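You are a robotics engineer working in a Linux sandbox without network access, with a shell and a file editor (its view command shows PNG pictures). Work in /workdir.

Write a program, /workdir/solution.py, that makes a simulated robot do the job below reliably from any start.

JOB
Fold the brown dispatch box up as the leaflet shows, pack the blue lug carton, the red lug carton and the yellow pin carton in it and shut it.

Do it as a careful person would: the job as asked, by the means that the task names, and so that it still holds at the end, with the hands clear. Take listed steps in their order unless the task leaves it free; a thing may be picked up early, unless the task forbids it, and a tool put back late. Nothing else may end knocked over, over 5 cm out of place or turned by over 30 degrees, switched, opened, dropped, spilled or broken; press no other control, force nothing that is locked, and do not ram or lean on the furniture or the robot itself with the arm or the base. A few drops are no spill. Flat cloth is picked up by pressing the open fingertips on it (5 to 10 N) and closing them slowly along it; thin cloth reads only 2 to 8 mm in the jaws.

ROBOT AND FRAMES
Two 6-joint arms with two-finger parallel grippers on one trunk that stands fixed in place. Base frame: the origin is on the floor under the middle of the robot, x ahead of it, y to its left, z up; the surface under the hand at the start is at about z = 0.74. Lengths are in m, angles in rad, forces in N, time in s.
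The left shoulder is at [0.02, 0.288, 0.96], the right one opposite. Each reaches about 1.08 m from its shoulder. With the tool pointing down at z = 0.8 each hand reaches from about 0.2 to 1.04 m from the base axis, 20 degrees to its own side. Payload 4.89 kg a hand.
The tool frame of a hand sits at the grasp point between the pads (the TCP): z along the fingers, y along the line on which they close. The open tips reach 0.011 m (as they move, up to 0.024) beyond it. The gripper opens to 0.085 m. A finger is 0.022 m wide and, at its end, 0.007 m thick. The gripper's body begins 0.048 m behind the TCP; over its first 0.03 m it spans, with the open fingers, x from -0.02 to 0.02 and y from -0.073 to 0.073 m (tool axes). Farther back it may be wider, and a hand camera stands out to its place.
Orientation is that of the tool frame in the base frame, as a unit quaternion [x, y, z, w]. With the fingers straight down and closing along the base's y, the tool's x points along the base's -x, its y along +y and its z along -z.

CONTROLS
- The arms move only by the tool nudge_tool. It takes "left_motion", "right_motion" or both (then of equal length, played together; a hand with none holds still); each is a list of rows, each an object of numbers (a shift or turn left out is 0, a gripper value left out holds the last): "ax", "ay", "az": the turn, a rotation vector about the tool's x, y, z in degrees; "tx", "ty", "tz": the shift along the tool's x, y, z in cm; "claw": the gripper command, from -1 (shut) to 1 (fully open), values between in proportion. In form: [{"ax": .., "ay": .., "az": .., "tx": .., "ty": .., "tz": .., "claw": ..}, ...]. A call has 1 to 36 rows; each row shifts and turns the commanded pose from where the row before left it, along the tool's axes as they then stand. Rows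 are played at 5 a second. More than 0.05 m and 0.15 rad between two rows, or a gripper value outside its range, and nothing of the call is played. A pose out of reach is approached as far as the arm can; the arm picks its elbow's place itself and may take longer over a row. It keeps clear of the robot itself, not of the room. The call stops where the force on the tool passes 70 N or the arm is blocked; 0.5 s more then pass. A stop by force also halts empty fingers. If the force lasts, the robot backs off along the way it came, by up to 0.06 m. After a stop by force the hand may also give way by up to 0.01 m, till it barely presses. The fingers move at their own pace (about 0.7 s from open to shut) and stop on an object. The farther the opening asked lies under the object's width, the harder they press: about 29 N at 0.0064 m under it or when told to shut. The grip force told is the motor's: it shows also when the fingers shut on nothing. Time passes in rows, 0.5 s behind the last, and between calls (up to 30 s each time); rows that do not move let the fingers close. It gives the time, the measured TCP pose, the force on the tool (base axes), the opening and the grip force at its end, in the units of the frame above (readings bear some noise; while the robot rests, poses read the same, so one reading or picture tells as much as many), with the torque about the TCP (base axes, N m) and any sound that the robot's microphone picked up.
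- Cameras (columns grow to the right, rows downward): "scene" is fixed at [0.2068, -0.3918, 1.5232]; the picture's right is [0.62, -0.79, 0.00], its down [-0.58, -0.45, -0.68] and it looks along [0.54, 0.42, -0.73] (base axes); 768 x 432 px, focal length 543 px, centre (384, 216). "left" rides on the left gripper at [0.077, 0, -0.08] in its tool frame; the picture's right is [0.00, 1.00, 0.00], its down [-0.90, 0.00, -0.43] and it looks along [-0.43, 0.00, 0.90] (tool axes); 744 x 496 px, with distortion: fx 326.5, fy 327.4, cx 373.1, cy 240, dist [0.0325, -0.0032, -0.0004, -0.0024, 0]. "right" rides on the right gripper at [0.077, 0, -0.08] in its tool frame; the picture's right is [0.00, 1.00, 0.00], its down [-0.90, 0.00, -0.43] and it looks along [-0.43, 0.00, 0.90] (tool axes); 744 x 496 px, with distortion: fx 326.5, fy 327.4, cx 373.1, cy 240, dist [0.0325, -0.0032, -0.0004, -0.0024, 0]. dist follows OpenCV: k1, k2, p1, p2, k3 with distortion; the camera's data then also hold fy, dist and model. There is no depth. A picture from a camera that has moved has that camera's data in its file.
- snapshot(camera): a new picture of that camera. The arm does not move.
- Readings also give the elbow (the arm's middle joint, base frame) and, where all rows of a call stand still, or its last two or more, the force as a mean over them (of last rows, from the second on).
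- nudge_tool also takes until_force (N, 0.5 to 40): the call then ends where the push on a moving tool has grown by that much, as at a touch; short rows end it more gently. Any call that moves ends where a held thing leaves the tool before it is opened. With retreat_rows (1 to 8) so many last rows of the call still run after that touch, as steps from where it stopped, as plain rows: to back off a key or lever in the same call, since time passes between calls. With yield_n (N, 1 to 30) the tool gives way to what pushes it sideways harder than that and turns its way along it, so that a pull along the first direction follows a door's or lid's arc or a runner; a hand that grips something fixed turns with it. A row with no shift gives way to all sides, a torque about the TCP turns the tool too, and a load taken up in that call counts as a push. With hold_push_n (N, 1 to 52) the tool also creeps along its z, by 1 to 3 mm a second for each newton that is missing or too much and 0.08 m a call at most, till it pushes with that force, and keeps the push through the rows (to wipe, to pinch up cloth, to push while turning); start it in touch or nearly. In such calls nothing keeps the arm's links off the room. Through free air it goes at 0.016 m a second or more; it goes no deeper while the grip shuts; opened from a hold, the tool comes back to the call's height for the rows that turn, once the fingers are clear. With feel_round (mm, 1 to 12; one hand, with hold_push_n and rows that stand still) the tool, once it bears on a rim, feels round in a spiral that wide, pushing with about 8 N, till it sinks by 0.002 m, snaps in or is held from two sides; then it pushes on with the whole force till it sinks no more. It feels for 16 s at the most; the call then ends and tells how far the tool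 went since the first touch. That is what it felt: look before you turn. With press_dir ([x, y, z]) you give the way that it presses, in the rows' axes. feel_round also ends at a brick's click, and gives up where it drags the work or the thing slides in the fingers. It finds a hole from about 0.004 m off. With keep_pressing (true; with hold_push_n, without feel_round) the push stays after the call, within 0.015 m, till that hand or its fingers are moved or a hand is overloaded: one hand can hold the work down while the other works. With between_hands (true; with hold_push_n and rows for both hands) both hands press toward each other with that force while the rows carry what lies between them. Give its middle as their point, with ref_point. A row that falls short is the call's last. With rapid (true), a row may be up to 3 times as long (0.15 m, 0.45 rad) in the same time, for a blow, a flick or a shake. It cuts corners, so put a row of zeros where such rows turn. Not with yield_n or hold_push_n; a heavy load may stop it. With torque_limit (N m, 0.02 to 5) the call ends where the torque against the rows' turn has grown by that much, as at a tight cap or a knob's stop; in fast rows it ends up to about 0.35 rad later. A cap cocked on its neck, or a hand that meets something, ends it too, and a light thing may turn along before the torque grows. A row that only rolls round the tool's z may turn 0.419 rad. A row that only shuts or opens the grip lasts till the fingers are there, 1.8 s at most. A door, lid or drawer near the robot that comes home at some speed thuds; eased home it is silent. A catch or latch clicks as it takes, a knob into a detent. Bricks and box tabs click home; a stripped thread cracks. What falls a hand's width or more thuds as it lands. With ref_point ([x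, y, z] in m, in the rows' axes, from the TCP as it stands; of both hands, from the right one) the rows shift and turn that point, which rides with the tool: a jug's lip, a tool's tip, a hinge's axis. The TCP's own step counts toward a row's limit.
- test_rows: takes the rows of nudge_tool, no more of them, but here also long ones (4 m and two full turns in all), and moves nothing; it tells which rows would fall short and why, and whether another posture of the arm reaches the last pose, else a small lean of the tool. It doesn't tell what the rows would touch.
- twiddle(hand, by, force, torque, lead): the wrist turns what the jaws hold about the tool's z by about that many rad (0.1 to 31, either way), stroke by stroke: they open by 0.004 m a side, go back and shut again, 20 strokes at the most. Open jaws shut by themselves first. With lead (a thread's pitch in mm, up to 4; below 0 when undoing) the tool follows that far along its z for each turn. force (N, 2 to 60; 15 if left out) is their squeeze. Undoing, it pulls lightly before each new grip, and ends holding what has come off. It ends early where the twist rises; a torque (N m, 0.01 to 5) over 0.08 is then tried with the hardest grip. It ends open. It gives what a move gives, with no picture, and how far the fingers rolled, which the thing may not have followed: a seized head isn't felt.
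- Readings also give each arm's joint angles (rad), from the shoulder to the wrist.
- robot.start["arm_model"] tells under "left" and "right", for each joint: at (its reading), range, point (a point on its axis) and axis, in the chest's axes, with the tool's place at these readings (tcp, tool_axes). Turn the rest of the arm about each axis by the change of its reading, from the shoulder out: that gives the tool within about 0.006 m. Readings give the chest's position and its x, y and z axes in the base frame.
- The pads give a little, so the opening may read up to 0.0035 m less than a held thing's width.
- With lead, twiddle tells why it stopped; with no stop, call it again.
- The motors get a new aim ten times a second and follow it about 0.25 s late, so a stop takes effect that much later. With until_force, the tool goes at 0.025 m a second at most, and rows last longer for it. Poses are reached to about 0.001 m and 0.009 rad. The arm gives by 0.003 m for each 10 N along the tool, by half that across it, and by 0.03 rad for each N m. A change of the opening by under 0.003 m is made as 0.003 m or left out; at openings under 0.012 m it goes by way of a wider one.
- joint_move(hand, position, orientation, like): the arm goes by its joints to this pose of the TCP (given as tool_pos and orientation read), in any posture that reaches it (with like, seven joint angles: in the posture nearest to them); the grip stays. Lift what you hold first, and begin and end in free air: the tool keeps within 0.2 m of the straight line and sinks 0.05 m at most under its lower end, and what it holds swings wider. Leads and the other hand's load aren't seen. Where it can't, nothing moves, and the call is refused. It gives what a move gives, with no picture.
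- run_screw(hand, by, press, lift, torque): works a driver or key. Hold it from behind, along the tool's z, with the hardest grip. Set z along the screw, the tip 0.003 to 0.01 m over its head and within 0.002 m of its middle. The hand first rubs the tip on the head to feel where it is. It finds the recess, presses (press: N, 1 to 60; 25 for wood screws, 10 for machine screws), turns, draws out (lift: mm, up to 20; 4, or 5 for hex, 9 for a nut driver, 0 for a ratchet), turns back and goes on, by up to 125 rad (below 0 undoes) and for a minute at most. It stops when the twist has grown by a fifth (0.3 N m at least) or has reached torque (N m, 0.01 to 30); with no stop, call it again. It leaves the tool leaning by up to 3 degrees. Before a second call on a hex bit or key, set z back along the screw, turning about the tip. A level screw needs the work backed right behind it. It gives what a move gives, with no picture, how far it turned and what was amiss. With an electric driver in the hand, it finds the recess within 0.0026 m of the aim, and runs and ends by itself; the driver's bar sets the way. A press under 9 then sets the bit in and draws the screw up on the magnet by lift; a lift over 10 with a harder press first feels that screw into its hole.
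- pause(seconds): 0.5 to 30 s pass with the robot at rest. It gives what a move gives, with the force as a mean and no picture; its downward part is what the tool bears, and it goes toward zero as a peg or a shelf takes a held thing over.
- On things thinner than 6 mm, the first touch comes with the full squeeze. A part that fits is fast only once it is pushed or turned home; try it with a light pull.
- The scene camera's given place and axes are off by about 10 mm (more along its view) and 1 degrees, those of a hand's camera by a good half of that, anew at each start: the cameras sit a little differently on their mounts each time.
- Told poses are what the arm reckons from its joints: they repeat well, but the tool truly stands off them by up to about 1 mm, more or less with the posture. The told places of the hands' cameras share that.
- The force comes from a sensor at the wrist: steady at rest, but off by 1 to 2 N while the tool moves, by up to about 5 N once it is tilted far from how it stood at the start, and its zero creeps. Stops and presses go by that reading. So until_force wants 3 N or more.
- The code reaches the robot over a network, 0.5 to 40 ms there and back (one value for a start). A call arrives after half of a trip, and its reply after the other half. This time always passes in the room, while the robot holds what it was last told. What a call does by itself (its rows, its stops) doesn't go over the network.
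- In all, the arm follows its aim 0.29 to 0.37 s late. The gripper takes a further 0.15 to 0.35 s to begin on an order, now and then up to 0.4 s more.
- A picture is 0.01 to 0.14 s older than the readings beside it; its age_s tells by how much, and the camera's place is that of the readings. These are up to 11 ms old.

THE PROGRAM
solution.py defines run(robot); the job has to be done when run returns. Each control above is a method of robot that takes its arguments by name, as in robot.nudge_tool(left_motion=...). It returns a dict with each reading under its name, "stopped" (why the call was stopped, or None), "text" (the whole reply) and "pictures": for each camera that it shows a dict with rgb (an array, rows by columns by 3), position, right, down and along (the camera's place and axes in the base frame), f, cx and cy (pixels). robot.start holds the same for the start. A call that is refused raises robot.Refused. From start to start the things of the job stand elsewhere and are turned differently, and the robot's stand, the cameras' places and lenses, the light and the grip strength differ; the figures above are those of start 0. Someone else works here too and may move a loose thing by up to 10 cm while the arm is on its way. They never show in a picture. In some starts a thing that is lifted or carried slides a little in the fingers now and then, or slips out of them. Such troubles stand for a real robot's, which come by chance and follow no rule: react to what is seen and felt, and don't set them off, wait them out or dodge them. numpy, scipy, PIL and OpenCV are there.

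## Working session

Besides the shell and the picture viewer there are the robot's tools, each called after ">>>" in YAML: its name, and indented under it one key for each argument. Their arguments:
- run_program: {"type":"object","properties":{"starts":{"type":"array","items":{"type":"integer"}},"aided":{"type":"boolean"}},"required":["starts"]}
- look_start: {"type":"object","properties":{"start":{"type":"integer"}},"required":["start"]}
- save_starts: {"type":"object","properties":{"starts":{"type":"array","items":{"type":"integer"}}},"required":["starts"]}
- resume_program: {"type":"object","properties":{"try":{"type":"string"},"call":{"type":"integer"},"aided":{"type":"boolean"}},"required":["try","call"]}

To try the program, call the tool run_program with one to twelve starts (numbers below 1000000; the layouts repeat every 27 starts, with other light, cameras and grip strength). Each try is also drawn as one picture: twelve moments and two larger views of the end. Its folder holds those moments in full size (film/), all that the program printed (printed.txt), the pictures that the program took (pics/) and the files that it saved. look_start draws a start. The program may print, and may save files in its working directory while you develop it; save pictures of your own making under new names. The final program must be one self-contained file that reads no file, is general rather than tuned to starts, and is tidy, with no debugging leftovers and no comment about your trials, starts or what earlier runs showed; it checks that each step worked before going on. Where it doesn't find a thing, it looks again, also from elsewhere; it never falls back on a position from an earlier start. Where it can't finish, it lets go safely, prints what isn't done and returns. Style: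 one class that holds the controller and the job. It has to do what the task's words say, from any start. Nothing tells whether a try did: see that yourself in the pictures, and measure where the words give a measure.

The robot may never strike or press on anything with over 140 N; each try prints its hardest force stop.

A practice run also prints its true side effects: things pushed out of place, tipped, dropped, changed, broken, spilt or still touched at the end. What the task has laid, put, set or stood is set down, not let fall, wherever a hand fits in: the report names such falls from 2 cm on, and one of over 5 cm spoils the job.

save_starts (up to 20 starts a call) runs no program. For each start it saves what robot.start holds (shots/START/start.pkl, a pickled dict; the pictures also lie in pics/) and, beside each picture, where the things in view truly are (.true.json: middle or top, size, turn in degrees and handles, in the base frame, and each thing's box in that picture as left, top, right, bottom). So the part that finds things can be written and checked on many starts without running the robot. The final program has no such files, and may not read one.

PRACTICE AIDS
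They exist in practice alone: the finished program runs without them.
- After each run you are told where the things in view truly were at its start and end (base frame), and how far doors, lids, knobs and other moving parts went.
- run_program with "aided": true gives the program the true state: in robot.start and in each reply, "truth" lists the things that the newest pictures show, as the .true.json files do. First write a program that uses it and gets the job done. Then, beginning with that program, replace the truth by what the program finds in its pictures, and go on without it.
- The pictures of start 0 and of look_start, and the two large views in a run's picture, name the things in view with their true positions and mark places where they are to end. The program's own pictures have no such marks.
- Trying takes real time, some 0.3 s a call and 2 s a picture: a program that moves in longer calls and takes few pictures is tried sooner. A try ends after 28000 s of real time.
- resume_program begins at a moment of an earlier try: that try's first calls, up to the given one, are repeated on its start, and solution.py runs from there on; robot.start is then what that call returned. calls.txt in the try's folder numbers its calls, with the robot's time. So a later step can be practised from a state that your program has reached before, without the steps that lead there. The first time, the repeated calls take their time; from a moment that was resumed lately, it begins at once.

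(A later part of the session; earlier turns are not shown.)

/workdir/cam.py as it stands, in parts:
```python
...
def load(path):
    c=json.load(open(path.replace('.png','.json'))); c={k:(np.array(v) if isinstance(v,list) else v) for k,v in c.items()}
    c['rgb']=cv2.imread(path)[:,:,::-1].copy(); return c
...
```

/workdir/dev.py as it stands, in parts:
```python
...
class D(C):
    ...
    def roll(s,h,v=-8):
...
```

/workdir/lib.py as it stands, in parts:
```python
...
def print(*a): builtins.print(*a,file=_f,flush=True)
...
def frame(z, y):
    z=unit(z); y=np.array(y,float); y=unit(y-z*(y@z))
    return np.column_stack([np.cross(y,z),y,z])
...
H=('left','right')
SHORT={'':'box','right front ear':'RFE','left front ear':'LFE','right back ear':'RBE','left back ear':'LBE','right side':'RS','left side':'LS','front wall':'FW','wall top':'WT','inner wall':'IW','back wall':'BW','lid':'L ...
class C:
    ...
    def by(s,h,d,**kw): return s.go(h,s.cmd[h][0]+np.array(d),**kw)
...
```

```bash
cd /workdir; for n in 028_start3 029_start3 030_start3 032_start3; do echo == $n; cat $(find runs/$n -name log.txt) | sed 's/box\[.*//;s/ .[BF]E=[0-9]*//g;s/ \(FW\|IW\|WT\)=[0-9]*//g' | cut -c1-150 | head -36; done; ls runs/029_start3 runs/029_start3/pics; python3 -c "
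import pickle
d=pickle.load(open('shots/0/start.pkl','rb')); print(d.keys()); print({k:(v if k!='rgb' else v.shape) for k,v in d['pictures']['left'].items()})"
```

```text
== 028_start3
 t 345.7 LS=91 RS=91 
pinch 0.0029 l 352.5 p [-15.8  97.6  22.3] e [-0.7  1.   0.3] F [-0.8, 2.3, -0.3] oF 0.4 LS=91 RS=91 
tilted l 356.6 p [-23.   96.8  35.9] e [-0.8  0.2  0.1] F [0.2, 3.4, -3.7] oF 2.5 BW=-2 LS=91 RS=91 
under r 358.5 p [ 192.4 -110.4   30.1] e [-0.4  1.6  1.1] F [-0.5, -0.6, 1.3] oF -3.4 BW=-1 LS=91 RS=91 
down l 360.3 p [-15.3  97.2  22.5] e [-0.2  0.7  3.5] F [-1.3, 4.1, 6.2] oF -0.5 BW=17 LID=9 LS=92 RS=91 RW=5 
35 r 361.3 p [ 182.  -110.2   53.2] e [-0.4  1.8  0.7] F [0.6, -2.1, -1.0] oF 4.8 BW=28 LID=9 LS=92 RS=91 RW=5 
50 r 362.6 p [ 161.1 -111.1   82.2] e [-0.8  0.9  0.9] F [1.1, -2.3, -0.5] oF 5.3 BW=45 LID=9 LS=92 RS=91 RW=5 
65 r 363.8 p [ 134.9 -111.1  104.8] e [-0.4  0.9  0.1] F [1.7, -1.6, -0.2] oF 4.6 BW=60 LID=9 LS=92 RW=4 
80 r 365.0 p [ 104.2 -111.5  122.1] e [-0.4  0.5  1. ] F [1.2, -0.6, 1.2] oF 4.0 BW=75 LID=9 LS=92 RS=91 RW=4 
90 r 366.2 p [  82.9 -111.1  128.6] e [-0.1  0.8  1.1] F [0.9, -1.0, 0.7] oF 6.3 BW=85 LID=9 LS=92 RS=91 RW=3 
96 r 367.2 p [  69.8 -111.2  130. ] e [0.  0.7 0.5] F [1.6, 0.5, 1.4] oF 4.7 BW=90 LID=8 LS=92 RS=91 RW=3 
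off r 374.0 p [ 187.1 -160.4   42.8] e [-0.5  1.5  0.8] F [0.2, -0.2, 1.1] oF 3.9 BW=42 LS=92 RS=91 RW=2 
10 l 378.2 p [-11.4  97.6  38.9] e [-1.7  1.   0.3] F [0.0, 1.4, -2.3] oF 0.3 BW=41 LS=91 RS=91 RW=2 
20 l 379.2 p [-2.6 97.4 53.1] e [-1.   0.8  0.6] F [0.1, 0.7, -1.4] oF -0.1 BW=40 LS=91 RS=91 RW=2 
30 l 380.3 p [ 7.6 97.5 65.5] e [-1.   0.8  0.7] F [0.0, 0.0, -0.9] oF 0.2 BW=39 LS=91 RS=91 RW=2 
40 l 381.3 p [18.6 97.4 74.7] e [-1.4  0.8  0.7] F [-0.6, -0.9, 0.5] oF 0.4 BW=40 LS=91 RS=91 RW=2 
46 l 382.1 p [26.8 97.2 80. ] e [-1.3  0.6  0.7] F [-1.9, -1.3, 1.3] oF 0.7 BW=46 LS=91 RS=91 RW=2 
 t 382.1 BW=46 LS=91 RS=91 RW=2 
[ 0.596 -0.072  0.74 ] {'name': 'brown dispatch box lid', 'centre': [0.787, -0.068, 0.743], 'moves': 'turns', 'axis': [0.02, -1.0, 0.01], 'pivot': [0.
== 029_start3
 t 382.2 BW=46 LS=91 RS=91 RW=2 
hold r 386.4 p [189.5 -40.5   5.5] e [-0.5 -0.6 16.1] F [-9.9, -1.3, 34.2] oF -0.5 BW=45 LS=91 RW=2 
released l 390.1 p [ 54.1  95.7 142.9] e [ 0.2 -0.3 -1.1] F [-0.8, -1.2, 0.7] oF 34.2 BW=41 LS=91 RW=2 
pre l 397.6 p [200.1 140.2   0.1] e [0.1 8.7 1.1] F [-4.4, 23.0, 7.0] oF 33.2 BW=41 LS=91 RS=91 RW=2 
45 l 398.8 p [201.2 130.   24.2] e [1.2 7.1 3.7] F [-1.3, 21.9, 10.0] oF 32.3 BW=41 LS=91 LW=41 RS=91 RW=2 
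free l 400.0 p [199.2 144.7  -0.2] e [-0.7 -0.3 -0.2] F [-1.6, 2.1, 3.4] oF 33.3 BW=41 LS=91 LW=16 RS=91 RW=2 
peak l 404.5 p [199.7  77.7  15.8] e [-0.1  0.6 -0.6] F [-0.4, 3.7, 2.3] oF 33.2 BW=41 LS=91 LW=152 RS=91 RW=2 
dwelt l 417.0 p [199.7  77.6  15.6] e [-0.1  0.5 -0.8] F [-0.3, 3.2, 1.8] oF 33.0 BW=41 LS=91 LW=153 RS=91 RW=1 
rest l 420.6 p [199.8 133.   88.6] e [-0.  -1.  -1.4] F [-0.1, 0.9, -1.3] oF 33.0 BW=41 LS=91 LW=91 RS=91 RW=1 
hold l 429.2 p [189.2  39.4   5.5] e [-0.7 -0.6 16.2] F [-10.6, 4.2, 32.8] oF 0.4 BW=41 LS=91 LW=91 RS=91 RW=1 
pre r 431.2 p [ 199.  -141.3    0.1] e [-0.8 -9.8  1.1] F [-2.7, -22.8, 3.6] oF 32.8 BW=41 LS=91 LW=91 RS=91 RW=1 
45 r 432.4 p [ 200.1 -129.6   24.7] e [ 0.2 -6.7  4.2] F [-0.4, -14.2, 7.7] oF 33.0 BW=41 LS=91 LW=91 RS=91 RW=50 
free r 433.7 p [ 199.3 -145.7    0.7] e [-0.7 -0.6  0.7] F [0.2, -1.1, 0.5] oF 33.0 BW=41 LS=91 LW=91 RS=91 RW=23 
peak r 438.1 p [199.4 -78.7  18.3] e [-0.6 -1.5  1.9] F [0.2, -3.4, 2.1] oF 32.8 BW=41 LS=91 LW=91 RS=91 RW=149 
dwelt r 450.6 p [199.4 -78.5  18.1] e [-0.6 -1.3  1.7] F [0.7, -2.8, 2.1] oF 32.5 BW=41 LS=91 LW=91 RS=91 RW=150 
rest r 454.3 p [ 199.3 -134.1   91. ] e [-0.7 -0.   1. ] F [0.6, -0.3, 0.0] oF 32.6 BW=41 LS=91 LW=91 RS=91 RW=90 
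hold l 458.6 p [179.4  34.2   6.5] e [-0.5 -0.9 16.4] F [-10.2, 4.4, 33.6] oF -0.7 BW=41 LS=91 LW=91 RS=91 RW=90 
pre r 464.8 p [303.5 -37.8   0.3] e [ 7.3 -2.6  3.3] F [26.3, -1.4, 1.0] oF 34.5 BW=40 LS=91 LW=91 RS=91 RW=90 
45 r 466.1 p [292.6 -38.1  26.5] e [ 5.1 -2.9  8. ] F [18.0, -3.4, 12.0] oF 34.0 BW=40 FLAP=46 LS=91 LW=91 RS=91 RW=90 
free r 467.3 p [308.  -35.6   0.6] e [-1.5 -0.5  0.6] F [0.0, 0.0, 1.0] oF 33.8 BW=40 FLAP=18 LS=91 LW=91 RS=91 RW=90 
peak r 470.5 p [266.9 -35.2  30.3] e [-0.2 -0.2 -0.2] F [4.4, -0.3, 0.4] oF 34.4 BW=40 FLAP=92 LS=91 LW=91 RS=91 RW=90 
dwelt r 471.6 p [266.9 -35.2  30.3] e [-0.2 -0.2 -0.2] F [4.2, -0.2, 0.8] oF 34.5 BW=40 FLAP=92 LS=91 LW=91 RS=91 RW=90 
rest r 474.6 p [297.3 -35.1  90.2] e [-1.2 -0.   0.2] F [0.8, 0.0, -0.4] oF 33.4 BW=40 FLAP=49 LS=91 LW=91 RS=91 RW=90 
 t 480.5 BW=40 FLAP=49 LS=91 LW=91 RW=90 
pinch 0.0029 l 487.5 p [25.8 96.7 79.5] e [ 0.1 -0.1 -0.5] F [-0.8, -1.3, 1.2] oF 1.3 BW=40 LS=91 LW=91 RS=91 RW=90 
6 l 488.3 p [17.5 96.5 75.7] e [ 0.1 -0.3 -0.3] F [-0.7, -0.5, 0.6] oF 2.0 BW=39 LS=91 LW=91 RS=91 RW=90 
16 l 489.3 p [ 5.8 96.6 65.2] e [ 0.7 -0.2  0.3] F [-0.6, 0.6, 0.3] oF 1.9 BW=39 LS=91 LW=91 RS=91 RW=90 
26 l 490.4 p [-4.7 96.4 51.7] e [ 0.4 -0.5 -0.3] F [-0.5, 1.0, -0.1] oF 1.8 BW=39 LS=91 LW=91 RS=91 RW=90 
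36 l 491.4 p [-12.5  96.6  37.6] e [ 0.5 -0.2  0.1] F [-0.9, 1.9, -0.6] oF 1.9 BW=39 LS=91 LW=91 RS=91 RW=90 
46 l 492.6 p [-14.2  96.   28.8] e [ 2.7 -0.6  7.9] F [7.2, 2.4, 14.3] oF 1.8 BW=39 LS=91 LW=91 RS=91 RW=90 
 t 495.9 BW=39 FLAP=49 LS=91 LW=91 RS=91 RW=90 
[ 0.639  -0.0721  0.74  ]
== 030_start3
 t 496.0 BW=39 FLAP=49 LS=91 LW=91 RS=91 RW=90 
hold l 499.9 p [-76.7  85.7  50.3] e [ 1.2 -0.1  5.2] F [-1.1, 1.6, 12.7] oF 2.0 BW=39 FLAP=49 LS=91 RS=91 RW=90 
50 r 506.6 p [202.5 -25.5 125.8] e [-1.3 -0.5  1.1] F [-0.2, -0.9, 0.3] oF 13.0 BW=50 FLAP=49 LS=91 LW=91 RW=90 
60 r 507.8 p [176.1 -25.  143.5] e [-1.7  0.   0.3] F [0.3, -0.6, 0.7] oF 12.7 BW=59 FLAP=49 LID=2 LS=91 LW=91 RW=90 
75 r 509.3 p [132.6 -25.7 162.3] e [-1.2 -0.7  0.4] F [0.9, -0.7, -0.3] oF 12.8 BW=73 FLAP=49 LID=4 LS=91 LW=91 RW=90 
90 r 510.7 p [ 85.1 -26.2 169.7] e [-1.4 -1.2  1.2] F [0.5, -0.2, 0.8] oF 12.9 BW=86 FLAP=49 LID=6 LS=91 LW=91 RW=90 
100 r 511.9 p [ 52.6 -26.1 166.9] e [-2.1 -1.1  0.9] F [1.8, -0.1, 1.1] oF 12.8 BW=91 FLAP=49 LID=14 LS=91 LW=91 RW=90 
(65, 118) r 513.2 p [ 36.7 -26.1 155.8] e [-1.3 -1.1  1.7] F [1.2, -0.4, 1.5] oF 12.9 BW=91 FLAP=49 LID=24 LS=91 LW=91 RW=90 
(55, 115) r 514.4 p [ 20.1 -26.6 142.5] e [-1.7 -1.6  0.9] F [1.3, 0.1, 1.5] oF 13.0 BW=91 FLAP=49 LID=34 LS=91 LW=91 RW=90 
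(45, 115) r 515.6 p [  4.3 -26.8 129.9] e [-1.9 -1.8  1. ] F [2.2, 0.6, 1.2] oF 13.1 BW=91 FLAP=49 LID=44 LS=91 LW=91 RS=91 RW=90 
(35, 120) r 516.9 p [-13.  -26.2 117.6] e [-2.1 -1.2  1. ] F [1.4, -0.6, 0.9] oF 13.0 BW=91 FLAP=49 LID=54 LS=91 LW=91 RS=91 RW=90 
(25, 128) r 518.1 p [-30.6 -26.4 103.3] e [-1.7 -1.4  1.3] F [1.2, -0.6, 1.3] oF 13.0 BW=91 FLAP=49 LID=64 LS=91 LW=91 RS=91 RW=90 
(25, 138) r 518.9 p [-40.2 -26.5 107. ] e [-2.3 -1.5  0.8] F [1.0, -0.7, 0.6] oF 12.4 BW=90 FLAP=49 LID=64 LS=91 LW=91 RS=91 RW=90 
ridge r 520.2 p [-61.4 -26.7 107.2] e [-1.5 -1.7  1. ] F [0.9, 0.6, 1.3] oF 12.8 BW=90 FLAP=49 LID=64 LS=91 LW=91 RS=91 RW=90 
(25, 58, 10) r 521.2 p [-70.5 -27.  101.1] e [-2.1 -2.   1.1] F [0.5, 0.0, 1.3] oF 12.9 BW=90 FLAP=49 LID=65 LS=91 LW=91 RS=91 RW=90 
(25, 58, 22) r 522.2 p [-80.3 -26.9  94.5] e [-1.8 -1.9  1. ] F [0.3, 0.1, 0.9] oF 12.9 BW=90 FLAP=49 LID=66 LS=91 LW=91 RS=91 RW=90 
(25, 70, 22) r 523.0 p [-77.6 -26.9  91.1] e [-1.8 -1.9  1.4] F [-0.7, -1.0, 1.7] oF 13.2 FLAP=52 LID=72 LS=91 LW=91 RS=91 RW=90 
(25, 85, 22) r 523.9 p [-74.  -26.6  86.9] e [-2.4 -1.6  1. ] F [-3.6, -1.8, 3.1] oF 13.0 FLAP=66 LID=74 LS=91 LW=91 RS=91 RW=90 
(23, 101, 22) r 524.9 p [-69.9 -26.7  79.9] e [-2.6 -1.7  1.3] F [-5.1, 1.3, 3.5] oF 12.7 FLAP=87 LID=75 LS=91 LW=91 RS=91 RW=89 
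(19, 101, 22) r 526.0 p [-72.1 -26.7  71. ] e [-2.9 -1.7  1.6] F [-4.9, 1.5, 3.1] oF 12.9 FLAP=88 LID=78 LS=91 LW=90 RS=91 RW=89 
(15, 101, 22) r 527.0 p [-73.7 -26.4  64. ] e [-3.2 -1.4  4. ] F [-5.9, -0.1, 7.7] oF 12.6 FLAP=86 LID=79 LS=91 LW=90 RS=91 RW=89 
(12, 101, 22) r 528.0 p [-74.2 -26.7  55. ] e [-3.2 -1.7  2.1] F [-3.4, 0.7, 4.8] oF 12.7 FLAP=90 LID=80 LS=91 LW=90 RS=91 RW=89 
let go r 530.1 p [-87.1 -26.9  98.7] e [-2.2 -1.9  0.8] F [0.3, -0.2, -0.2] oF 12.9 BW=86 FLAP=88 LID=80 LS=91 LW=90 RS=91 RW=89 
free r 537.5 p [-86.8 -26.8  98.5] e [-1.9 -1.8  0.6] F [0.1, -0.3, 0.1] oF -0.2 BW=47 FLAP=50 LID=43 LS=91 RS=91 RW=89 
65 r 540.6 p [-42.4  -2.4  66.6] e [-2.4 -2.4  1.6] F [0.2, -0.4, 1.3] oF -0.7 BW=47 LID=43 LS=91 LW=90 RS=91 RW=89 
55 r 541.6 p [-42.1  -2.2  56.4] e [-2.1 -2.2  1.4] F [0.4, -0.5, 0.6] oF -0.9 BW=47 LID=43 LS=91 LW=90 RS=91 RW=89 
48 r 542.7 p [-42.   -2.1  49.1] e [-2.  -2.1  1.1] F [0.2, -0.4, 1.0] oF -0.6 BW=47 LID=43 LS=91 LW=90 RS=91 RW=89 
44 r 543.5 p [-42.2  -2.1  45.5] e [-2.2 -2.1  1.5] F [-0.1, -0.4, 1.0] oF -0.6 BW=47 LID=43 LS=91 LW=90 RS=91 RW=89 
41 r 544.3 p [-42.1  -2.1  42.3] e [-2.1 -2.1  1.3] F [-0.1, -0.1, 0.9] oF -0.6 BW=47 LID=43 LS=91 LW=90 RS=91 RW=89 
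off r 545.8 p [-42.2  -2.4 151.5] e [-2.2 -2.4  1.5] F [0.1, -0.5, -0.1] oF -0.6 FLAP=50 LID=43 LS=91 LW=90 RS=91 RW=89 
 t 578.2 FLAP=50 LID=43 LS=91 LW=90 RS=91 RW=89 
[43.1, 49.9]
 t 608.8 FLAP=50 LID=43 LS=91 LW=90 RS=91 RW=89 
[43.1, 49.9]
 t 639.3 FLAP=50 LID=43 LS=91 LW=90 RS=91 RW=89 
[43.1, 49.9]
== 032_start3
 t 520.2 BW=90 FLAP=49 LID=64 LS=91 LW=91 RS=91 RW=90 
(26, 50, 10) r 521.2 p [-70.  -25.3 104.3] e [-0.6 -0.3  0.7] F [0.8, -0.1, 1.0] oF 13.0 BW=90 FLAP=49 LID=64 LS=91 LW=91 RS=91 RW=90 
(27, 50, 25) r 522.5 p [-82.5 -25.3 100.3] e [-0.3 -0.3  0.2] F [0.1, 0.1, 1.0] oF 13.2 BW=90 FLAP=49 LID=63 LS=91 LW=91 RS=91 RW=90 
(27, 65, 25) r 523.5 p [-78.  -24.9  94.6] e [-0.8  0.1  0.3] F [0.0, -0.9, 1.8] oF 13.4 BW=86 FLAP=59 LID=69 LS=91 LW=91 RS=91 RW=90 
(27, 80, 25) r 524.5 p [-72.3 -24.7  89.6] e [-1.3  0.3  0.2] F [-2.6, 0.2, 2.4] oF 12.7 BW=84 FLAP=74 LID=70 LS=91 LW=91 RS=91 RW=90 
(25, 102, 25) r 525.8 p [-64.7 -24.9  80.2] e [-1.8  0.1  0. ] F [-5.6, 0.1, 2.8] oF 12.6 BW=84 FLAP=100 LID=72 LS=91 LW=91 RS=91 RW=89 
(21, 102, 25) r 526.8 p [-66.5 -24.8  71.9] e [-1.6  0.2  0.9] F [-3.9, 0.7, 3.4] oF 12.9 BW=85 FLAP=101 LID=75 LS=91 LW=90 RS=91 RW=89 
(17, 102, 25) r 527.8 p [-67.9 -25.   62.4] e [-1.6  0.   0.8] F [-3.8, -0.2, 2.8] oF 12.8 BW=85 FLAP=102 LID=78 LS=91 LW=90 RS=91 RW=89 
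(13, 102, 25) r 528.9 p [-67.7 -24.7  52.7] e [-0.7  0.3  0.5] F [-3.7, -0.1, 2.3] oF 13.0 BW=86 FLAP=97 LID=82 LS=91 LW=90 RS=91 RW=88 
let go 531.5 [('BW', 85.9), ('LID', 81.6), ('FLAP', 91.2), ('RW', 88.4)]
80 r 532.8 p [-45.2 -25.   79.6] e [-0.2  0.  -0.4] F [0.7, 0.0, 1.0] oF 13.0 BW=86 FLAP=91 LID=82 LS=91 LW=90 RS=91 RW=88 
74 r 533.8 p [-45.9 -24.9  74.3] e [-0.9  0.1  0.3] F [-1.1, -0.6, 2.8] oF 13.0 BW=86 FLAP=91 LID=83 LS=91 LW=90 RS=91 RW=88 
68 r 534.8 p [-45.5 -24.5  68.6] e [-0.5  0.5  0.6] F [-0.1, -0.4, 2.9] oF 12.9 BW=86 FLAP=91 LID=85 LS=91 LW=90 RS=91 RW=88 
62 r 535.9 p [-45.6 -25.   61.8] e [-0.6  0.  -0.2] F [-0.5, 0.1, 2.4] oF 13.5 BW=87 FLAP=90 LID=88 LS=91 LW=90 RS=91 RW=88 
56 r 536.9 p [-45.8 -25.1  57. ] e [-0.8 -0.1  1. ] F [0.3, 0.2, 2.2] oF 13.1 BW=87 FLAP=89 LID=89 LS=91 LW=90 RS=91 RW=88 
50 r 537.9 p [-45.3 -24.7  50.4] e [-0.3  0.3  0.4] F [0.9, -0.5, 0.8] oF 13.0 BW=87 FLAP=87 LID=92 LS=91 LW=90 RS=91 RW=88 
46 r 538.8 p [-45.8 -24.6  46.4] e [-0.8  0.4  0.4] F [0.7, -0.1, 1.9] oF 13.0 BW=87 FLAP=86 LID=94 LS=91 LW=90 RS=91 RW=88 
43 r 539.6 p [-45.9 -24.7  43.4] e [-0.9  0.3  0.4] F [0.4, 0.0, 1.7] oF 12.9 BW=87 FLAP=84 LID=95 LS=91 LW=90 RS=91 RW=88 
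holder off 541.4 [('BW', 87.4), ('LID', 95.2), ('FLAP', 83.5), ('RW', 88.2)]
off 542.7 [('BW', 87.4), ('LID', 95.2), ('FLAP', 83.5), ('RW', 88.2)]
0.5 543.8 [('BW', 87.4), ('LID', 95.2), ('FLAP', 83.5), ('RW', 88.2)]
0.5 544.9 [('BW', 87.4), ('LID', 95.2), ('FLAP', 83.5), ('RW', 88.2)]
1 546.4 [('BW', 87.4), ('LID', 95.2), ('FLAP', 83.5), ('RW', 88.2)]
2 549.0 [('BW', 87.4), ('LID', 95.2), ('FLAP', 83.5), ('RW', 88.2)]
4 553.6 [('BW', 87.4), ('LID', 95.2), ('FLAP', 83.5), ('RW', 88.2)]
8 562.1 [('BW', 87.4), ('LID', 95.2), ('FLAP', 83.5), ('RW', 88.2)]
15 577.7 [('BW', 87.4), ('LID', 95.2), ('FLAP', 83.5), ('RW', 88.2)]
30 608.3 [('BW', 87.4), ('LID', 95.2), ('FLAP', 83.5), ('RW', 88.2)]
30 638.9 [('BW', 87.4), ('LID', 95.2), ('FLAP', 83.5), ('RW', 88.2)]
runs/029_start3:
calls.txt
film
film.png
log.txt
pics
printed.txt
solution.py

runs/029_start3/pics:
215_right.json
215_right.png
216_right.json
216_right.png
256_right.json
256_right.png
257_scene.json
257_scene.png
267_right.json
267_right.png
268_scene.json
268_scene.png
dict_keys(['stopped', 'text', 't', 'left_tool_pos', 'left_orientation', 'left_force', 'left_moment', 'left_opening', 'left_grip_force', 'left_joint angles', 'left_elbow', 'right_tool_pos', 'right_orientation', 'right_force', 'right_moment', 'right_opening', 'right_grip_force', 'right_joint angles', 'right_elbow', 'chest position', 'chest axes', 'pictures', 'arm_model'])
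{'position': array([0.4675, 0.1323, 1.1586]), 'right': array([ 0.0017,  1.    , -0.0016]), 'down': array([ 9.028e-01, -8.000e-04,  4.302e-01]), 'along': array([ 0.4302, -0.0021, -0.9028]), 'f': 326.5, 'cx': 373.1, 'cy': 240.0, 'fy': 327.4, 'dist': array([ 0.0325, -0.0032, -0.0004, -0.0024,  0.    ]), 'model': 'radial', 'age_s': 0.054, 'rgb': (496, 744, 3)}
```

```bash
mkdir -p /workdir/src && cd /workdir/src && cat > a_head.py <<'EOF'
"""Folds the brown dispatch box as its leaflet shows, packs the three cartons in it and shuts it.

Lengths are in mm and angles in degrees; heights count from the table top. The box frame has its
origin under the middle of the base, with u toward the lid and v to the left.

A hand's pose is (x, y, z, lean_x, lean_y, spin): the place of the shut fingertips, how far the
hand's top leans toward x and y, and its turn about its own axis (0: camera toward the robot).
"""
from collections import namedtuple

import cv2
import numpy as np
from scipy.spatial.transform import Rotation

HANDS = {"left": 1, "right": -1}            # the sign of v on each hand's side
OTHER = {"left": "right", "right": "left"}
TIP = 23.5                                  # shut fingertips beyond the TCP
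FINGER = 11                                 # half a finger's width
STIFFNESS = 2.4                             # N for each mm that the arm gives
CARD = 3                                    # thickness of the blank
CARTON = (80, 42, 24)
SLOTS = {"blue": (36, 0), "red": (-22, -42.5), "yellow": (-22, 42.5)}   # in packing order
OVERHANG_PLACE = 139                        # base's middle behind the table's edge, for folding

# What a colour has more of than the table, as weights on the shares of red, green and blue.
TINTS = {"card": (7, -3.5, -3.5), "blue": (-2, 0, 2), "red": (1.6, -1.6, 0), "yellow": (1.2, 1.2, -2.4)}

Panel = namedtuple("Panel", "parent crease outward outline")
View = namedtuple("View", "hand position axes lens shares brightness")


def strip(near, far, half_near, half_far):
    return [(near, -half_near), (near, half_near), (far, half_far), (far, -half_far)]


def blank_panels():
    """The flat blank in the box frame; every panel is convex and comes after its parent."""
    panels = {
        "base": Panel(None, (0, 0), (1, 0), strip(-74, 74, 98, 98)),
        "front wall": Panel("base", (-74, 0), (-1, 0), strip(-74, -119.5, 98, 98)),
        "wall top": Panel("front wall", (-119.5, 0), (-1, 0), strip(-119.5, -126.3, 98, 98)),
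        "inner wall": Panel("wall top", (-126.3, 0), (-1, 0), strip(-126.3, -169, 93, 91)),
        "back wall": Panel("base", (74, 0), (1, 0), strip(74, 119, 96.5, 96.5)),
        "lid": Panel("back wall", (119, 0), (1, 0), strip(119, 257, 92.5, 92.5)),
        "flap": Panel("lid", (255.5, 0), (1, 0), strip(255.5, 293.5, 86.5, 76)),
    }
    for side, g in HANDS.items():
        for name, parent, crease, outward, outline in (
                ("tab", "inner wall", (-169, 0), (-1, 0), [(-169, 34.5), (-169, 69), (-172, 69), (-172, 34.5)]),
                ("side", "base", (0, 96.5), (0, 1), [(-71, 96.5), (71, 96.5), (71, 141.5), (-71, 141.5)]),
                ("front ear", side + " side", (-71, 0), (-1, 0),
                 [(-71, 99.4), (-71, 139.2), (-109.5, 139.2), (-129, 130), (-129, 99.4)]),
                ("back ear", side + " side", (71, 0), (1, 0),
                 [(71, 99.4), (71, 139.2), (103, 139.2), (123, 130), (123, 99.4)]),
                ("wing", "lid", (200, 91), (0, 1),
                 [(125, 92.5), (131, 107), (140, 115), (152, 122.5), (166, 129), (236, 129), (250, 92.5)])):
            mirror = np.array([1, g])
            panels[f"{side} {name}"] = Panel(parent, crease * mirror, outward * mirror, outline * mirror)
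    return panels


PANELS = blank_panels()


def sin(degrees):
    return np.sin(np.radians(degrees))


def cos(degrees):
    return np.cos(np.radians(degrees))


def turn(degrees):
    """The plane rotation by an angle."""
    return np.array([[cos(degrees), -sin(degrees)], [sin(degrees), cos(degrees)]])


def rotation(vector):
    """The rotation about a vector by as many degrees as it is long."""
    return Rotation.from_rotvec(np.radians(vector)).as_matrix()


def placed(points, place):
    """Points of a thing's own frame, once the thing stands at (x, y, yaw)."""
    points = np.array(points, float)
    points[..., :2] = points[..., :2] @ turn(place[2]).T + place[:2]
    return points


def slab(outline, bottom, top):
    return np.array([(*point, z) for z in (bottom, top) for point in outline], float)


def tool_axes(pose):
    return rotation([-pose[4], pose[3], 0]) @ rotation([0, 0, pose[5]]) @ np.diag([-1, 1, -1])


def raised(pose, height):
    return np.add(pose, [0, 0, height, 0, 0, 0])


class Unfinished(Exception):
    """A step cannot be done."""


class BoxPacker:
    def __init__(self, robot):
        self.robot = robot
        self.reading = robot.start
        self.table = {hand: 740.0 for hand in HANDS}        # as each arm reckons it
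        self.aim = {hand: self.measured(hand) for hand in HANDS}
        self.pressing = {}                                  # the aim of a hand that holds the box down
        self.mount = {hand: np.zeros(6) for hand in HANDS}  # how each camera sits off its told place
        self.grey = {}                                      # the table's colour in each camera
        self.box = np.zeros(3)                              # x, y, yaw
        self.angles = dict.fromkeys(PANELS, 0.0)
        self.on_lid = False                                 # the box is rocked back and lies on its lid
        self.edge = None                                    # x of the table's front edge
        self.cartons = {}                                   # x, y, yaw by colour
EOF
cat > b_motion.py <<'EOF'

    # ---------------------------------------------------------------- moving

    def measured(self, hand):
        axes = Rotation.from_quat(self.reading[hand + "_orientation"]).as_matrix()
        tip = np.multiply(self.reading[hand + "_tool_pos"], 1000) + TIP * axes[:, 2] - [0, 0, self.table[hand]]
        slant = np.hypot(*axes[:2, 2])
        lean = -axes[:2, 2] / max(slant, 1e-9) * np.degrees(np.arctan2(slant, -axes[2, 2]))
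        x = tool_axes([*tip, *lean, 0]).T @ axes[:, 0]
        middle = -60 * HANDS[hand]
        spin = (np.degrees(np.arctan2(-x[1], x[0])) - middle + 180) % 360 - 180 + middle
        return np.array([*tip, *lean, spin])

    def force(self, hand):
        return np.array(self.reading[hand + "_force"])

    def opening(self, hand):
        return self.reading[hand + "_opening"] * 1000

    def at(self, pose):
        """A pose of the box frame in the robot's frame."""
        return np.array([*placed(pose[:3], self.box), *turn(self.box[2]) @ pose[3:5], pose[5] + self.box[2]])

    def fingertips(self, hand):
        """Where a hand's fingertips are in the box frame."""
        x, y, z = self.measured(hand)[:3]
        return np.array([*turn(-self.box[2]) @ ([x, y] - self.box[:2]), z])

    def move(self, hand, *poses, step=30, jaws=None, rest=0, guard=None):
        """Takes a hand through poses, by `step` mm a row. Tells whether it got there unstopped."""
        rows, last = [], self.aim[hand]
        for pose in np.array(poses, float):
            swing = np.hypot(*(pose - last)[3:5]) + abs(pose[5] - last[5])
            count = int(np.ceil(max(1, np.linalg.norm((pose - last)[:3]) / step, swing / 8)))
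            for goal in np.linspace(last, pose, count + 1)[1:]:
                before, after = tool_axes(last), tool_axes(goal)
                shift = before.T @ (goal[:3] - last[:3] - TIP * (after - before)[:, 2]) / 10
                swivel = np.degrees(Rotation.from_matrix(before.T @ after).as_rotvec())
                rows.append(dict(zip(("tx", "ty", "tz", "ax", "ay", "az"), map(float, (*shift, *swivel)))))
                last = goal
        rows += [{"tx": 0.0} for _ in range(rest)]
        if jaws is not None:
            rows[0]["claw"] = jaws / 42.5 - 1
        limit = {"until_force": guard} if guard else {}
        for first in range(0, len(rows), 36):
            self.reading = self.robot.nudge_tool(**{hand + "_motion": rows[first:first + 36]}, **limit)
            if self.reading["stopped"] or "out of reach" in self.reading["text"]:
                self.recover(hand)
                return False
        self.aim[hand] = last
        return True

    def recover(self, hand):
        """A stop takes both hands' aims back to where they are, so a holding hand presses anew."""
        self.aim[hand] = self.measured(hand)
        other = OTHER[hand]
        if self.reading["stopped"]:
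            self.aim[other] = self.measured(other)
            if other in self.pressing and hand not in self.pressing:
                self.move(other, self.pressing[other], step=6)

    def trace(self, hand, *poses, **options):
        """Like move, with poses of the box frame."""
        return self.move(hand, *map(self.at, poses), **options)

    def jaws(self, hand, width):
        self.move(hand, jaws=width, rest=3)
        return self.opening(hand)

    def wait(self, seconds):
        self.reading = self.robot.pause(seconds=seconds)

    def travel(self, hand, *poses, jaws=None):
        """Moves through free air, and takes the aim up afresh from where the hand arrives."""
        if not self.move(hand, *poses, jaws=jaws, rest=2):
            raise Unfinished(f"the {hand} hand cannot get to its place")
        self.aim[hand] = self.measured(hand)

    def rise(self, hand, height):
        self.pressing.pop(hand, None)
        if self.aim[hand][2] < height - 5:
            self.move(hand, raised(self.aim[hand], height - self.aim[hand][2]), step=20)

    def descend(self, hand, pose, jaws, height=100):
        """Comes down on a pose of the box frame from above; goes back up if something is in the way."""
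        self.travel(hand, self.at(raised(pose, height - pose[2])), jaws=jaws)
        if self.trace(hand, pose, guard=8):
            return True
        self.rise(hand, height)
        return False

    def hold_down(self, hand, pose, newtons, height=100):
        """Presses the shut fingers straight down on the card that they touch at this pose."""
        if not self.descend(hand, raised(pose, 4), 0, height):
            return False
        zero = self.force(hand)
        for _ in range(8):
            push = self.force(hand) - zero
            if push[2] > newtons - 2.5:
                break
            give = np.array([*push[:2], -min(15, newtons - push[2]), 0, 0, 0]) / STIFFNESS
            self.move(hand, self.aim[hand] + give, step=4, rest=1)
        if push[2] < 0.7 * newtons or self.measured(hand)[2] < pose[2] - 8:
            self.rise(hand, height)
            return False
        self.pressing[hand] = self.aim[hand]
        return True

    def perch(self, hand):
        """Goes to where the hand's camera overlooks the box from the hand's own side."""
        g = HANDS[hand]
        self.rise(hand, 110)
        pose = self.at((20, 110 * g, 185, 0, 18 * g, -90 * g))
        if np.abs(pose - self.aim[hand]).max() > 10 or self.opening(hand) > 5:
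            self.travel(hand, pose, jaws=0)
EOF
cat > c_vision.py <<'EOF'

    # ---------------------------------------------------------------- seeing

    def look(self, hand):
        return self.view(hand, self.robot.snapshot(camera=hand)["pictures"][hand])

    def view(self, hand, picture):
        """Straightens a picture and reckons its colours against the table's; dark pixels are unknown."""
        lens = np.array([[picture["f"], 0, picture["cx"]],
                         [0, picture.get("fy", picture["f"]), picture["cy"]], [0, 0, 1]])
        rgb = cv2.undistort(np.float32(picture["rgb"]), lens, np.array(picture.get("dist", np.zeros(5))))
        rgb = cv2.GaussianBlur(rgb, (0, 0), 0.8)
        if hand not in self.grey:
            pixels = rgb[::4, ::4].reshape(-1, 3)
            plain = (np.ptp(pixels, axis=1) < 0.25 * pixels.mean(1)) & (pixels.mean(1) > 55)
            self.grey[hand] = np.median(pixels[plain], axis=0)
        rgb /= self.grey[hand]
        brightness = rgb.mean(2)
        shares = rgb / (3 * brightness[..., None] + 1e-6) - 1 / 3
        shares[rgb.max(2) < 0.42] = np.nan
        position = np.multiply(picture["position"], 1000) - [0, 0, self.table[hand]]
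        axes = np.array([picture["right"], picture["down"], picture["along"]])
        return View(hand, position, axes, lens, shares, brightness)

    @staticmethod
    def tint(view, colour):
        """A picture that reads about 1 on the colour and 0 on the table."""
        tint = view.shares @ np.float32(TINTS[colour])
        if colour == "card":
            tint[np.abs(view.shares).max(2) > 0.19] = np.nan
        return tint

    def camera(self, view, mount=None):
        mount = self.mount[view.hand] if mount is None else mount
        return view.position + mount[:3] @ view.axes, rotation(mount[3:]) @ view.axes

    def project(self, view, points, mount=None):
        position, axes = self.camera(view, mount)
        rays = (points - position) @ axes.T @ view.lens.T
        return rays[..., :2] / np.maximum(rays[..., 2:], 1)

    def unproject(self, view, pixels, height):
        position, axes = self.camera(view)
        rays = np.column_stack([pixels, np.ones(len(pixels))]) @ np.linalg.inv(view.lens).T @ axes
        return (position + rays * (height - position[2]) / rays[:, 2:])[:, :2]

    @staticmethod
    def sample(image, pixels):
        return cv2.remap(np.float32(image), np.float32(pixels), None, cv2.INTER_LINEAR, borderValue=[np.nan] * 4)

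    def overhead(self, view, image, xs, ys):
        """What a picture shows on a grid of the table's plane: rows go by x, columns by y."""
        grid = np.stack(np.broadcast_arrays(xs[:, None], ys[None, :], 0), axis=-1)
        return self.sample(image, self.project(view, grid))

    def box_solids(self, place, angles):
        """The corners of every panel of the box, folded to these angles."""
        frames = {None: (np.eye(3), np.zeros(3))}
        if self.on_lid:
            rock, pivot = rotation([0, angles["back wall"], 0]), np.array([74, 0, CARD / 2])
            frames[None] = rock, pivot - rock @ pivot
        solids = []
        for name, panel in PANELS.items():
            axes, origin = frames[panel.parent]
            fold = rotation(np.multiply([panel.outward[1], -panel.outward[0], 0], angles[name]))
            crease = np.array([*panel.crease, CARD / 2])
            frames[name] = axes, origin = axes @ fold, origin + axes @ (crease - fold @ crease)
            solids.append(placed(slab(panel.outline, 0, CARD) @ axes.T + origin, place))
        return solids

    @staticmethod
    def silhouette(shape, outlines):
        mask = np.zeros(shape, np.uint8)
        for outline in outlines:
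            cv2.fillConvexPoly(mask, cv2.convexHull(np.int32(np.round(outline * 16))), 1, shift=4)
        return mask

    def outline_marks(self, shape, outlines):
        """Points along the silhouette of convex solids, as weights on their corners, with the normals."""
        corners = np.vstack(outlines)
        marks, first = [], 0
        for outline in outlines:
            hull = cv2.convexHull(np.float32(outline), returnPoints=False)[:, 0] + first
            for a, b in zip(hull, np.roll(hull, -1)):
                length = np.linalg.norm(corners[b] - corners[a])
                marks += [(a, b, along / length) for along in np.arange(3, min(length, 900) - 2, 4)]
            first += len(outline)
        a, b, share = np.reshape(marks, (-1, 3)).T
        weights = np.zeros((len(a), len(corners)))
        weights[np.arange(len(a)), a.astype(int)] = 1 - share
        weights[np.arange(len(a)), b.astype(int)] = share
        normals = (corners[b.astype(int)] - corners[a.astype(int)]) @ turn(90)
        normals /= np.linalg.norm(normals, axis=1, keepdims=True)
        beyond = (weights @ corners)[:, None] + normals[:, None] * np.array([[2], [4], [7]])
        clear = (self.sample(self.silhouette(shape, outlines), beyond) < 0.3).all(1)
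        return weights[clear], normals[clear]

    def find_edges(self, tint, points, normals, reach):
        """How far along each normal the colour ends (NaN if not found), and whether the point is in sight."""
        offsets = np.arange(-reach - 2.5, reach + 3, 0.5)
        profiles = self.sample(tint, points[:, None] + normals[:, None] * offsets[:, None])
        in_sight = np.isfinite(profiles[:, np.abs(offsets) <= 3]).all(1)
        drops, offsets = np.nan_to_num(profiles[:, :-6] - profiles[:, 6:]), offsets[3:-3]
        best = 2 + np.argmax((drops * (1 - 0.4 * np.abs(offsets) / reach))[:, 2:-2], axis=1)
        before, peak, after = (drops[np.arange(len(best)), best + k] for k in (-2, 0, 2))
        fine = np.clip(0.5 * (after - before) / np.maximum(2 * peak - before - after, 1e-3), -1, 1)
        return np.where(in_sight & (peak > 0.3), offsets[best] + fine, np.nan), in_sight

    def fit(self, views, colour, outlines, guess, spread):
        """Adjusts values till outlines(values), one list for each view, lie on the colour's edges.

        Returns the values and the share of the outline in sight that found its edge."""
        tints = [self.tint(view, colour) for view in views]
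        values, support = np.array(guess, float), 0
        for reach in (20, 12, 6, 4, 3):
            drawn = outlines(values)
            nudged = [outlines(values + 0.1 * unit) for unit in np.eye(len(values))]
            slopes, gaps, seen = [], [], 0
            for k, tint in enumerate(tints):
                corners = np.vstack(drawn[k])
                weights, normals = self.outline_marks(tint.shape, drawn[k])
                if len(weights):
                    gap, in_sight = self.find_edges(tint, weights @ corners, normals, reach)
                    slope = np.array([(weights @ (np.vstack(other[k]) - corners) * normals).sum(1) / 0.1
                                      for other in nudged]).T
                    slopes.append(slope[np.isfinite(gap)])
                    gaps.append(gap[np.isfinite(gap)])
                    seen += in_sight.sum()
            if seen < 25:
                return values, 0
            slope, gap, change = np.vstack(slopes), np.concatenate(gaps), np.zeros(len(values))
            prior = 4 / np.square(spread)
            for _ in range(5):
                weight = 1 / (1 + ((gap - slope @ change) / (reach / 4)) ** 2)
                change = np.linalg.solve(slope.T * weight @ slope + np.diag(prior),
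                                         slope.T * weight @ gap + prior * (guess - values))
            values += change
            support = np.sum(np.abs(gap - slope @ change) < 2) / seen
        return values, support

    def card_votes(self, view):
        """+1 where a picture shows card, -1 where it shows something else, 0 where it cannot tell."""
        return np.nan_to_num(np.sign(self.tint(view, "card") - 0.5))

    def search_box(self, views, yaws):
        """The place, to within a few mm, where the box's shape covers the most card."""
        cell, half = 5, 80
        xs, ys = np.arange(-50, 1450, cell), np.arange(-900, 900, cell)
        maps = [np.nan_to_num(self.overhead(view, self.card_votes(view), xs, ys)) for view in views]
        best = (-np.inf, self.box)
        for yaw in yaws:
            solids, score = self.box_solids([*self.box[:2], yaw], self.angles), 0
            for view, votes in zip(views, maps):
                shadows = [self.unproject(view, self.project(view, solid), 0) if solid[:, 2].max() > CARD + 1
                           else solid[:, :2] for solid in solids]
                shape = self.silhouette((2 * half + 1,) * 2, [(s - self.box[:2])[:, ::-1] / cell + half for s in shadows])
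                score = score + cv2.matchTemplate(votes, np.float32(shape), cv2.TM_CCORR)
            row, column = np.unravel_index(np.argmax(score), score.shape)
            if score[row, column] > best[0]:
                best = score[row, column], np.array([xs[row + half], ys[column + half], yaw], float)
        return best[1]

    def scan_angle(self, views, place, angles, panel):
        """The angle of one panel at which the box's silhouette agrees best with the pictures."""
        votes = [self.card_votes(view) for view in views]

        def agreement(angle):
            solids = self.box_solids(place, {**angles, panel: angle})
            masks = (self.silhouette(vote.shape, [self.project(view, solid) for solid in solids])
                     for view, vote in zip(views, votes))
            return sum(vote[mask > 0].sum() for vote, mask in zip(votes, masks)) - 2 * abs(angle - angles[panel])

        return max(np.arange(0, 121, 6.0), key=agreement)

    def fit_box(self, views, place, panels):
        """Fits the box's place and the angles of some panels, starting from a place close by."""
        angles = dict(self.angles)
        for panel in panels:
            angles[panel] = self.scan_angle(views, place, angles, panel)
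        loose = [name for name in PANELS if name in panels or angles[name] or name.endswith("ear")]

        def outlines(values):
            solids = self.box_solids(values[:3], {**angles, **dict(zip(loose, values[3:]))})
            return [[self.project(view, solid) for solid in solids] for view in views]

        values, support = self.fit(views, "card", outlines, [*place, *(angles[name] for name in loose)],
                                   [30, 30, 10] + [12 if name in panels else 3 for name in loose])
        return support, values[:3], {name: angle for name, angle in zip(loose, values[3:]) if name in panels}

    def locate_box(self, views, *panels):
        """Updates the box's place and these panels' angles. Tells whether the pictures bear them out."""
        found = self.fit_box(views, self.box, panels)
        if found[0] < 0.75:
            place = self.search_box(views, self.box[2] + np.arange(-45, 46, 3))
            found = max(found, self.fit_box(views, place, panels), key=lambda result: result[0])
        if found[0] < 0.55:
            return False
        self.box = found[1]
        self.angles.update(found[2])
        return True

    def locate_carton(self, views, colour):
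        """Updates a carton's place from the patches of its colour. Tells whether it was seen whole."""
        best = (0.75, None)
        for view in views:
            mask = np.uint8((self.tint(view, colour) > 0.55) & self.is_hue(view, colour))
            mask = cv2.morphologyEx(mask, cv2.MORPH_CLOSE, np.ones((5, 5), np.uint8))
            for contour in cv2.findContours(mask, cv2.RETR_EXTERNAL, cv2.CHAIN_APPROX_SIMPLE)[0]:
                ground = self.unproject(view, cv2.convexHull(contour)[:, 0], CARTON[2] / 2)
                middle, size, yaw = cv2.minAreaRect(np.float32(ground))
                if not (36 < min(size) < 85 and 70 < max(size) < 125):
                    continue
                floor = CARD if self.over_base(middle) else 0
                solid = slab(strip(-CARTON[0] / 2, CARTON[0] / 2, CARTON[1] / 2, CARTON[1] / 2),
                             floor, floor + CARTON[2])
                for start in (yaw, yaw + 90):
                    place, support = self.fit([view], colour, lambda p: [[self.project(view, placed(solid, p))]],
                                              [*middle, start], [20, 20, 20])
                    if support > best[0]:
                        best = support, place
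        if best[1] is not None:
            self.cartons[colour] = best[1]
        return best[1] is not None

    @staticmethod
    def is_hue(view, colour):
        """Tells the warm colours apart, by how green lies between red and blue."""
        red, green, blue = np.moveaxis(view.shares, 2, 0)
        return {"blue": blue > green, "red": red - green > green - blue, "yellow": red - green < green - blue}[colour]

    def over_base(self, point):
        u, v = turn(-self.box[2]) @ (point[:2] - self.box[:2])
        return abs(u) < 74 and abs(v) < 96

    def table_map(self, views, xs, ys):
        """For each cell of a grid: how many pictures show bare table there, and how many show neither it nor card."""
        bare, other = 0, 0
        for view in views:
            plain = (np.abs(view.shares).max(2) < 0.03) & (np.abs(view.brightness - 1) < 0.45)
            known = np.isfinite(view.shares[..., 0]) & (self.card_votes(view) <= 0)
            bare = bare + (self.overhead(view, plain, xs, ys) > 0.5)
            other = other + (self.overhead(view, known & ~plain, xs, ys) > 0.5)
        return bare, other

    def locate_edge(self, views):
        """Finds where the table begins, in front of the box."""
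        xs, ys = np.arange(self.box[0] - 400, self.box[0], 1.0), self.box[1] + np.arange(-350, 350, 5.0)
        bare, other = (count.sum(1) for count in self.table_map(views, xs, ys))
        share = bare / np.maximum(bare + other, 20)
        jump = np.convolve(share, np.repeat([1, -1], 8), "valid") / 8
        if jump.max() > 0.5:
            self.edge = xs[np.argmax(jump) + 8]
        return jump.max() > 0.5
EOF
cd /workdir; cat > t_vis.py <<'EOF'
import pickle,json,sys,time,numpy as np,cv2
np.set_printoptions(precision=1,suppress=True,linewidth=200)
ns={}; exec(''.join(open('src/'+f).read() for f in ('a_head.py','b_motion.py','c_vision.py')),ns); globals().update(ns)
class R: pass
for k in (map(int,sys.argv[1:]) if sys.argv[1:] else range(27)):
    r=R(); r.start=pickle.load(open(f'shots/{k}/start.pkl','rb'))
    T={}
    for cam in ('scene','left','right'):
        d=json.load(open(f'shots/{k}/pics/000_{cam}.true.json'))
        for t in d.get('things',d): T[t['name']]=t
    b=BoxPacker(r); t0=time.time()
    V=[b.view(h,r.start['pictures'][h]) for h in HANDS]
    b.box=b.search_box(V,np.arange(-60,61,4)); t1=time.time(); c=b.box.copy()
    s=b.fit_box(V,b.box,()); b.box=s[1]; t2=time.time()
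    tb=T['brown dispatch box']; tr=np.array([tb['centre'][0]*1000,tb['centre'][1]*1000,tb['yaw']+90])
    ok=b.locate_edge(V); t3=time.time()
    out=''
    for col,n in (('blue','blue lug carton'),('red','red lug carton'),('yellow','yellow pin carton')):
        if b.locate_carton(V,col):
            e=b.cartons[col]-[T[n]['centre'][0]*1000,T[n]['centre'][1]*1000,T[n]['yaw']+90]; e[2]=(e[2]+90)%180-90; out+=f' {col[0]}{e}'
        else: out+=f' {col[0]}-'
    print(k,c-tr,b.box-tr,'%.2f'%s[0],'edge',b.edge and round(b.edge),out,'t %.1f %.1f %.1f %.1f'%(t1-t0,t2-t1,t3-t2,time.time()-t3))
EOF
python3 t_vis.py
```

```text
0 [ 0. -3.  2.] [-1.3 -1.  -0. ] 0.80 edge 545  b- r- y[-0.7  0.2  0.2] t 0.2 0.1 0.1 0.0
1 [0. 4. 0.] [-2.7  4.   0.9] 0.60 edge 527  b- r- y[-1.4  6.  -0.3] t 0.2 0.1 0.1 0.0
2 [0. 9. 0.] [-3.7  7.3 -0.6] 0.52 edge 494  b- r- y[-2.8  3.4  0.3] t 0.2 0.1 0.1 0.0
3 [ 3. -2.  0.] [3.4 1.4 0.2] 0.54 edge 547  b- r[  3.4 -13.8  -1. ] y[ 1.  -7.   0.3] t 0.2 0.1 0.1 0.0
4 [7. 5. 0.] [1.9 2.  0.1] 0.67 edge 499  b- r[ 7.4  2.3 -0.3] y[ 4.5  3.3 -0.4] t 0.2 0.1 0.1 0.0
5 [1. 2. 1.] [ 1.8  7.  -0.7] 0.47 edge 440  b- r[-5.7 -1.8 -0.4] y[ 3.2  6.2 -0.4] t 0.2 0.1 0.1 0.0
6 [ 3. -5. -1.] [ 8.3  6.  -0.1] 0.45 edge 500  b[-3.1  6.   1. ] r[ 2.8  7.3 -0.1] y[ 3.3 -7.8 -0.7] t 0.2 0.1 0.1 0.0
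7 [-3. -6.  1.] [-4.3 -3.3 -0.5] 0.70 edge 442  b- r- y[-2.2 -1.5 -0.5] t 0.2 0.1 0.1 0.0
8 [ 0. -7.  1.] [ 1.8 -3.7  0.1] 0.62 edge 500  b[ 3.3 -3.9  0. ] r[ 3.4 -4.1 -0.5] y[-4.3 -8.4 -2. ] t 0.2 0.1 0.1 0.0
9 [ 0.  1. -1.] [-3.7 -1.3 -0.3] 0.71 edge 489  b- r- y[-3.5  0.1 -0. ] t 0.2 0.1 0.1 0.0
10 [ 3. -3.  1.] [1.6 2.8 0.2] 0.63 edge 600  b[  5.6 -11.7   0.5] r- y[-2.5  0.9 -0.3] t 0.2 0.1 0.1 0.0
11 [-4. -1.  1.] [-5.   0.3 -0.6] 0.63 edge 542  b- r[-3.2  3.6 -0.7] y- t 0.2 0.1 0.1 0.0
12 [-1.  0. -1.] [-5.2  0.4 -0. ] 0.46 edge 490  b- r[ 0.4 -3.8  0.2] y[-1.9  3.1  0.1] t 0.2 0.1 0.1 0.0
13 [ 9. -5.  2.] [ 3.6 -3.8  0.5] 0.49 edge 499  b[3.5 0.8 0.5] r[4.7 1.8 0.1] y[ 5.1 -2.5 -0.2] t 0.2 0.1 0.1 0.0
14 [-4.  7.  1.] [-5.6  7.1  1.1] 0.56 edge 493  b- r[3.8 3.3 0.4] y[-8.6  2.   0.9] t 0.2 0.1 0.1 0.0
15 [-1.  5.  0.] [-0.6  6.2 -0. ] 0.61 edge 445  b- r[ 5.8  6.2 -1.3] y[-2.2  4.4  0.5] t 0.2 0.1 0.1 0.0
16 [2. 5. 1.] [0.3 2.  0.5] 0.54 edge 445  b[-5.2  3.4 -0. ] r[ 2.2 -0.1  0.4] y[ 2.6  9.5 -0.6] t 0.2 0.1 0.1 0.0
17 [-1.  1. -1.] [-3.7  0.1 -0.1] 0.57 edge 593  b[-3.9  1.2 -0.3] r- y[1.7 1.6 0.2] t 0.2 0.1 0.1 0.0
18 [ 2. -2.  0.] [-1.1  5.1  0. ] 0.63 edge 496  b- r- y[ 1.3  3.6 -0.3] t 0.2 0.1 0.1 0.0
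19 [ -2. -14.   2.] [ -1.9 -14.6  -0.1] 0.72 edge 541  b[-3.5  3.5 -0. ] r- y[ -2.6 -15.3  -0.6] t 0.2 0.1 0.1 0.0
20 [0. 3. 0.] [-3.8  4.6 -0.6] 0.75 edge 439  b[-0.7  3.4 -0.4] r- y[-3.2  9.3 -1.2] t 0.2 0.1 0.1 0.0
21 [ 6. -4.  2.] [-1.6 -4.5  0.4] 0.56 edge 494  b- r- y[ 5.3 -1.4  0.8] t 0.2 0.1 0.1 0.0
22 [-5. -6.  1.] [-7.6 -4.8 -0.4] 0.36 edge 451  b- r[-1.1 -9.7  0.2] y[-2.5  3.3  0.9] t 0.2 0.1 0.1 0.0
23 [-2.  0.  0.] [3.1 4.2 0. ] 0.54 edge 500  b- r[ 7.6  0.3 -0.2] y[-11.6  -1.2   1.1] t 0.2 0.1 0.1 0.0
24 [ 0. -2.  0.] [ 1.8 -6.3  0.3] 0.58 edge 497  b- r- y[5.1 6.5 1.6] t 0.2 0.1 0.1 0.0
25 [ 2. -6.  2.] [ 0.7 -3.4  0.1] 0.80 edge 511  b[ 1.2 -1.9 -0.2] r- y[ 8.  -2.   0.5] t 0.2 0.1 0.1 0.0
26 [5. 1. 0.] [ 4.2 -0.6 -0.1] 0.57 edge 454  b- r[ 0.6  3.  -0.3] y[ 3.8 -0.8  0.3] t 0.2 0.1 0.1 0.0
```

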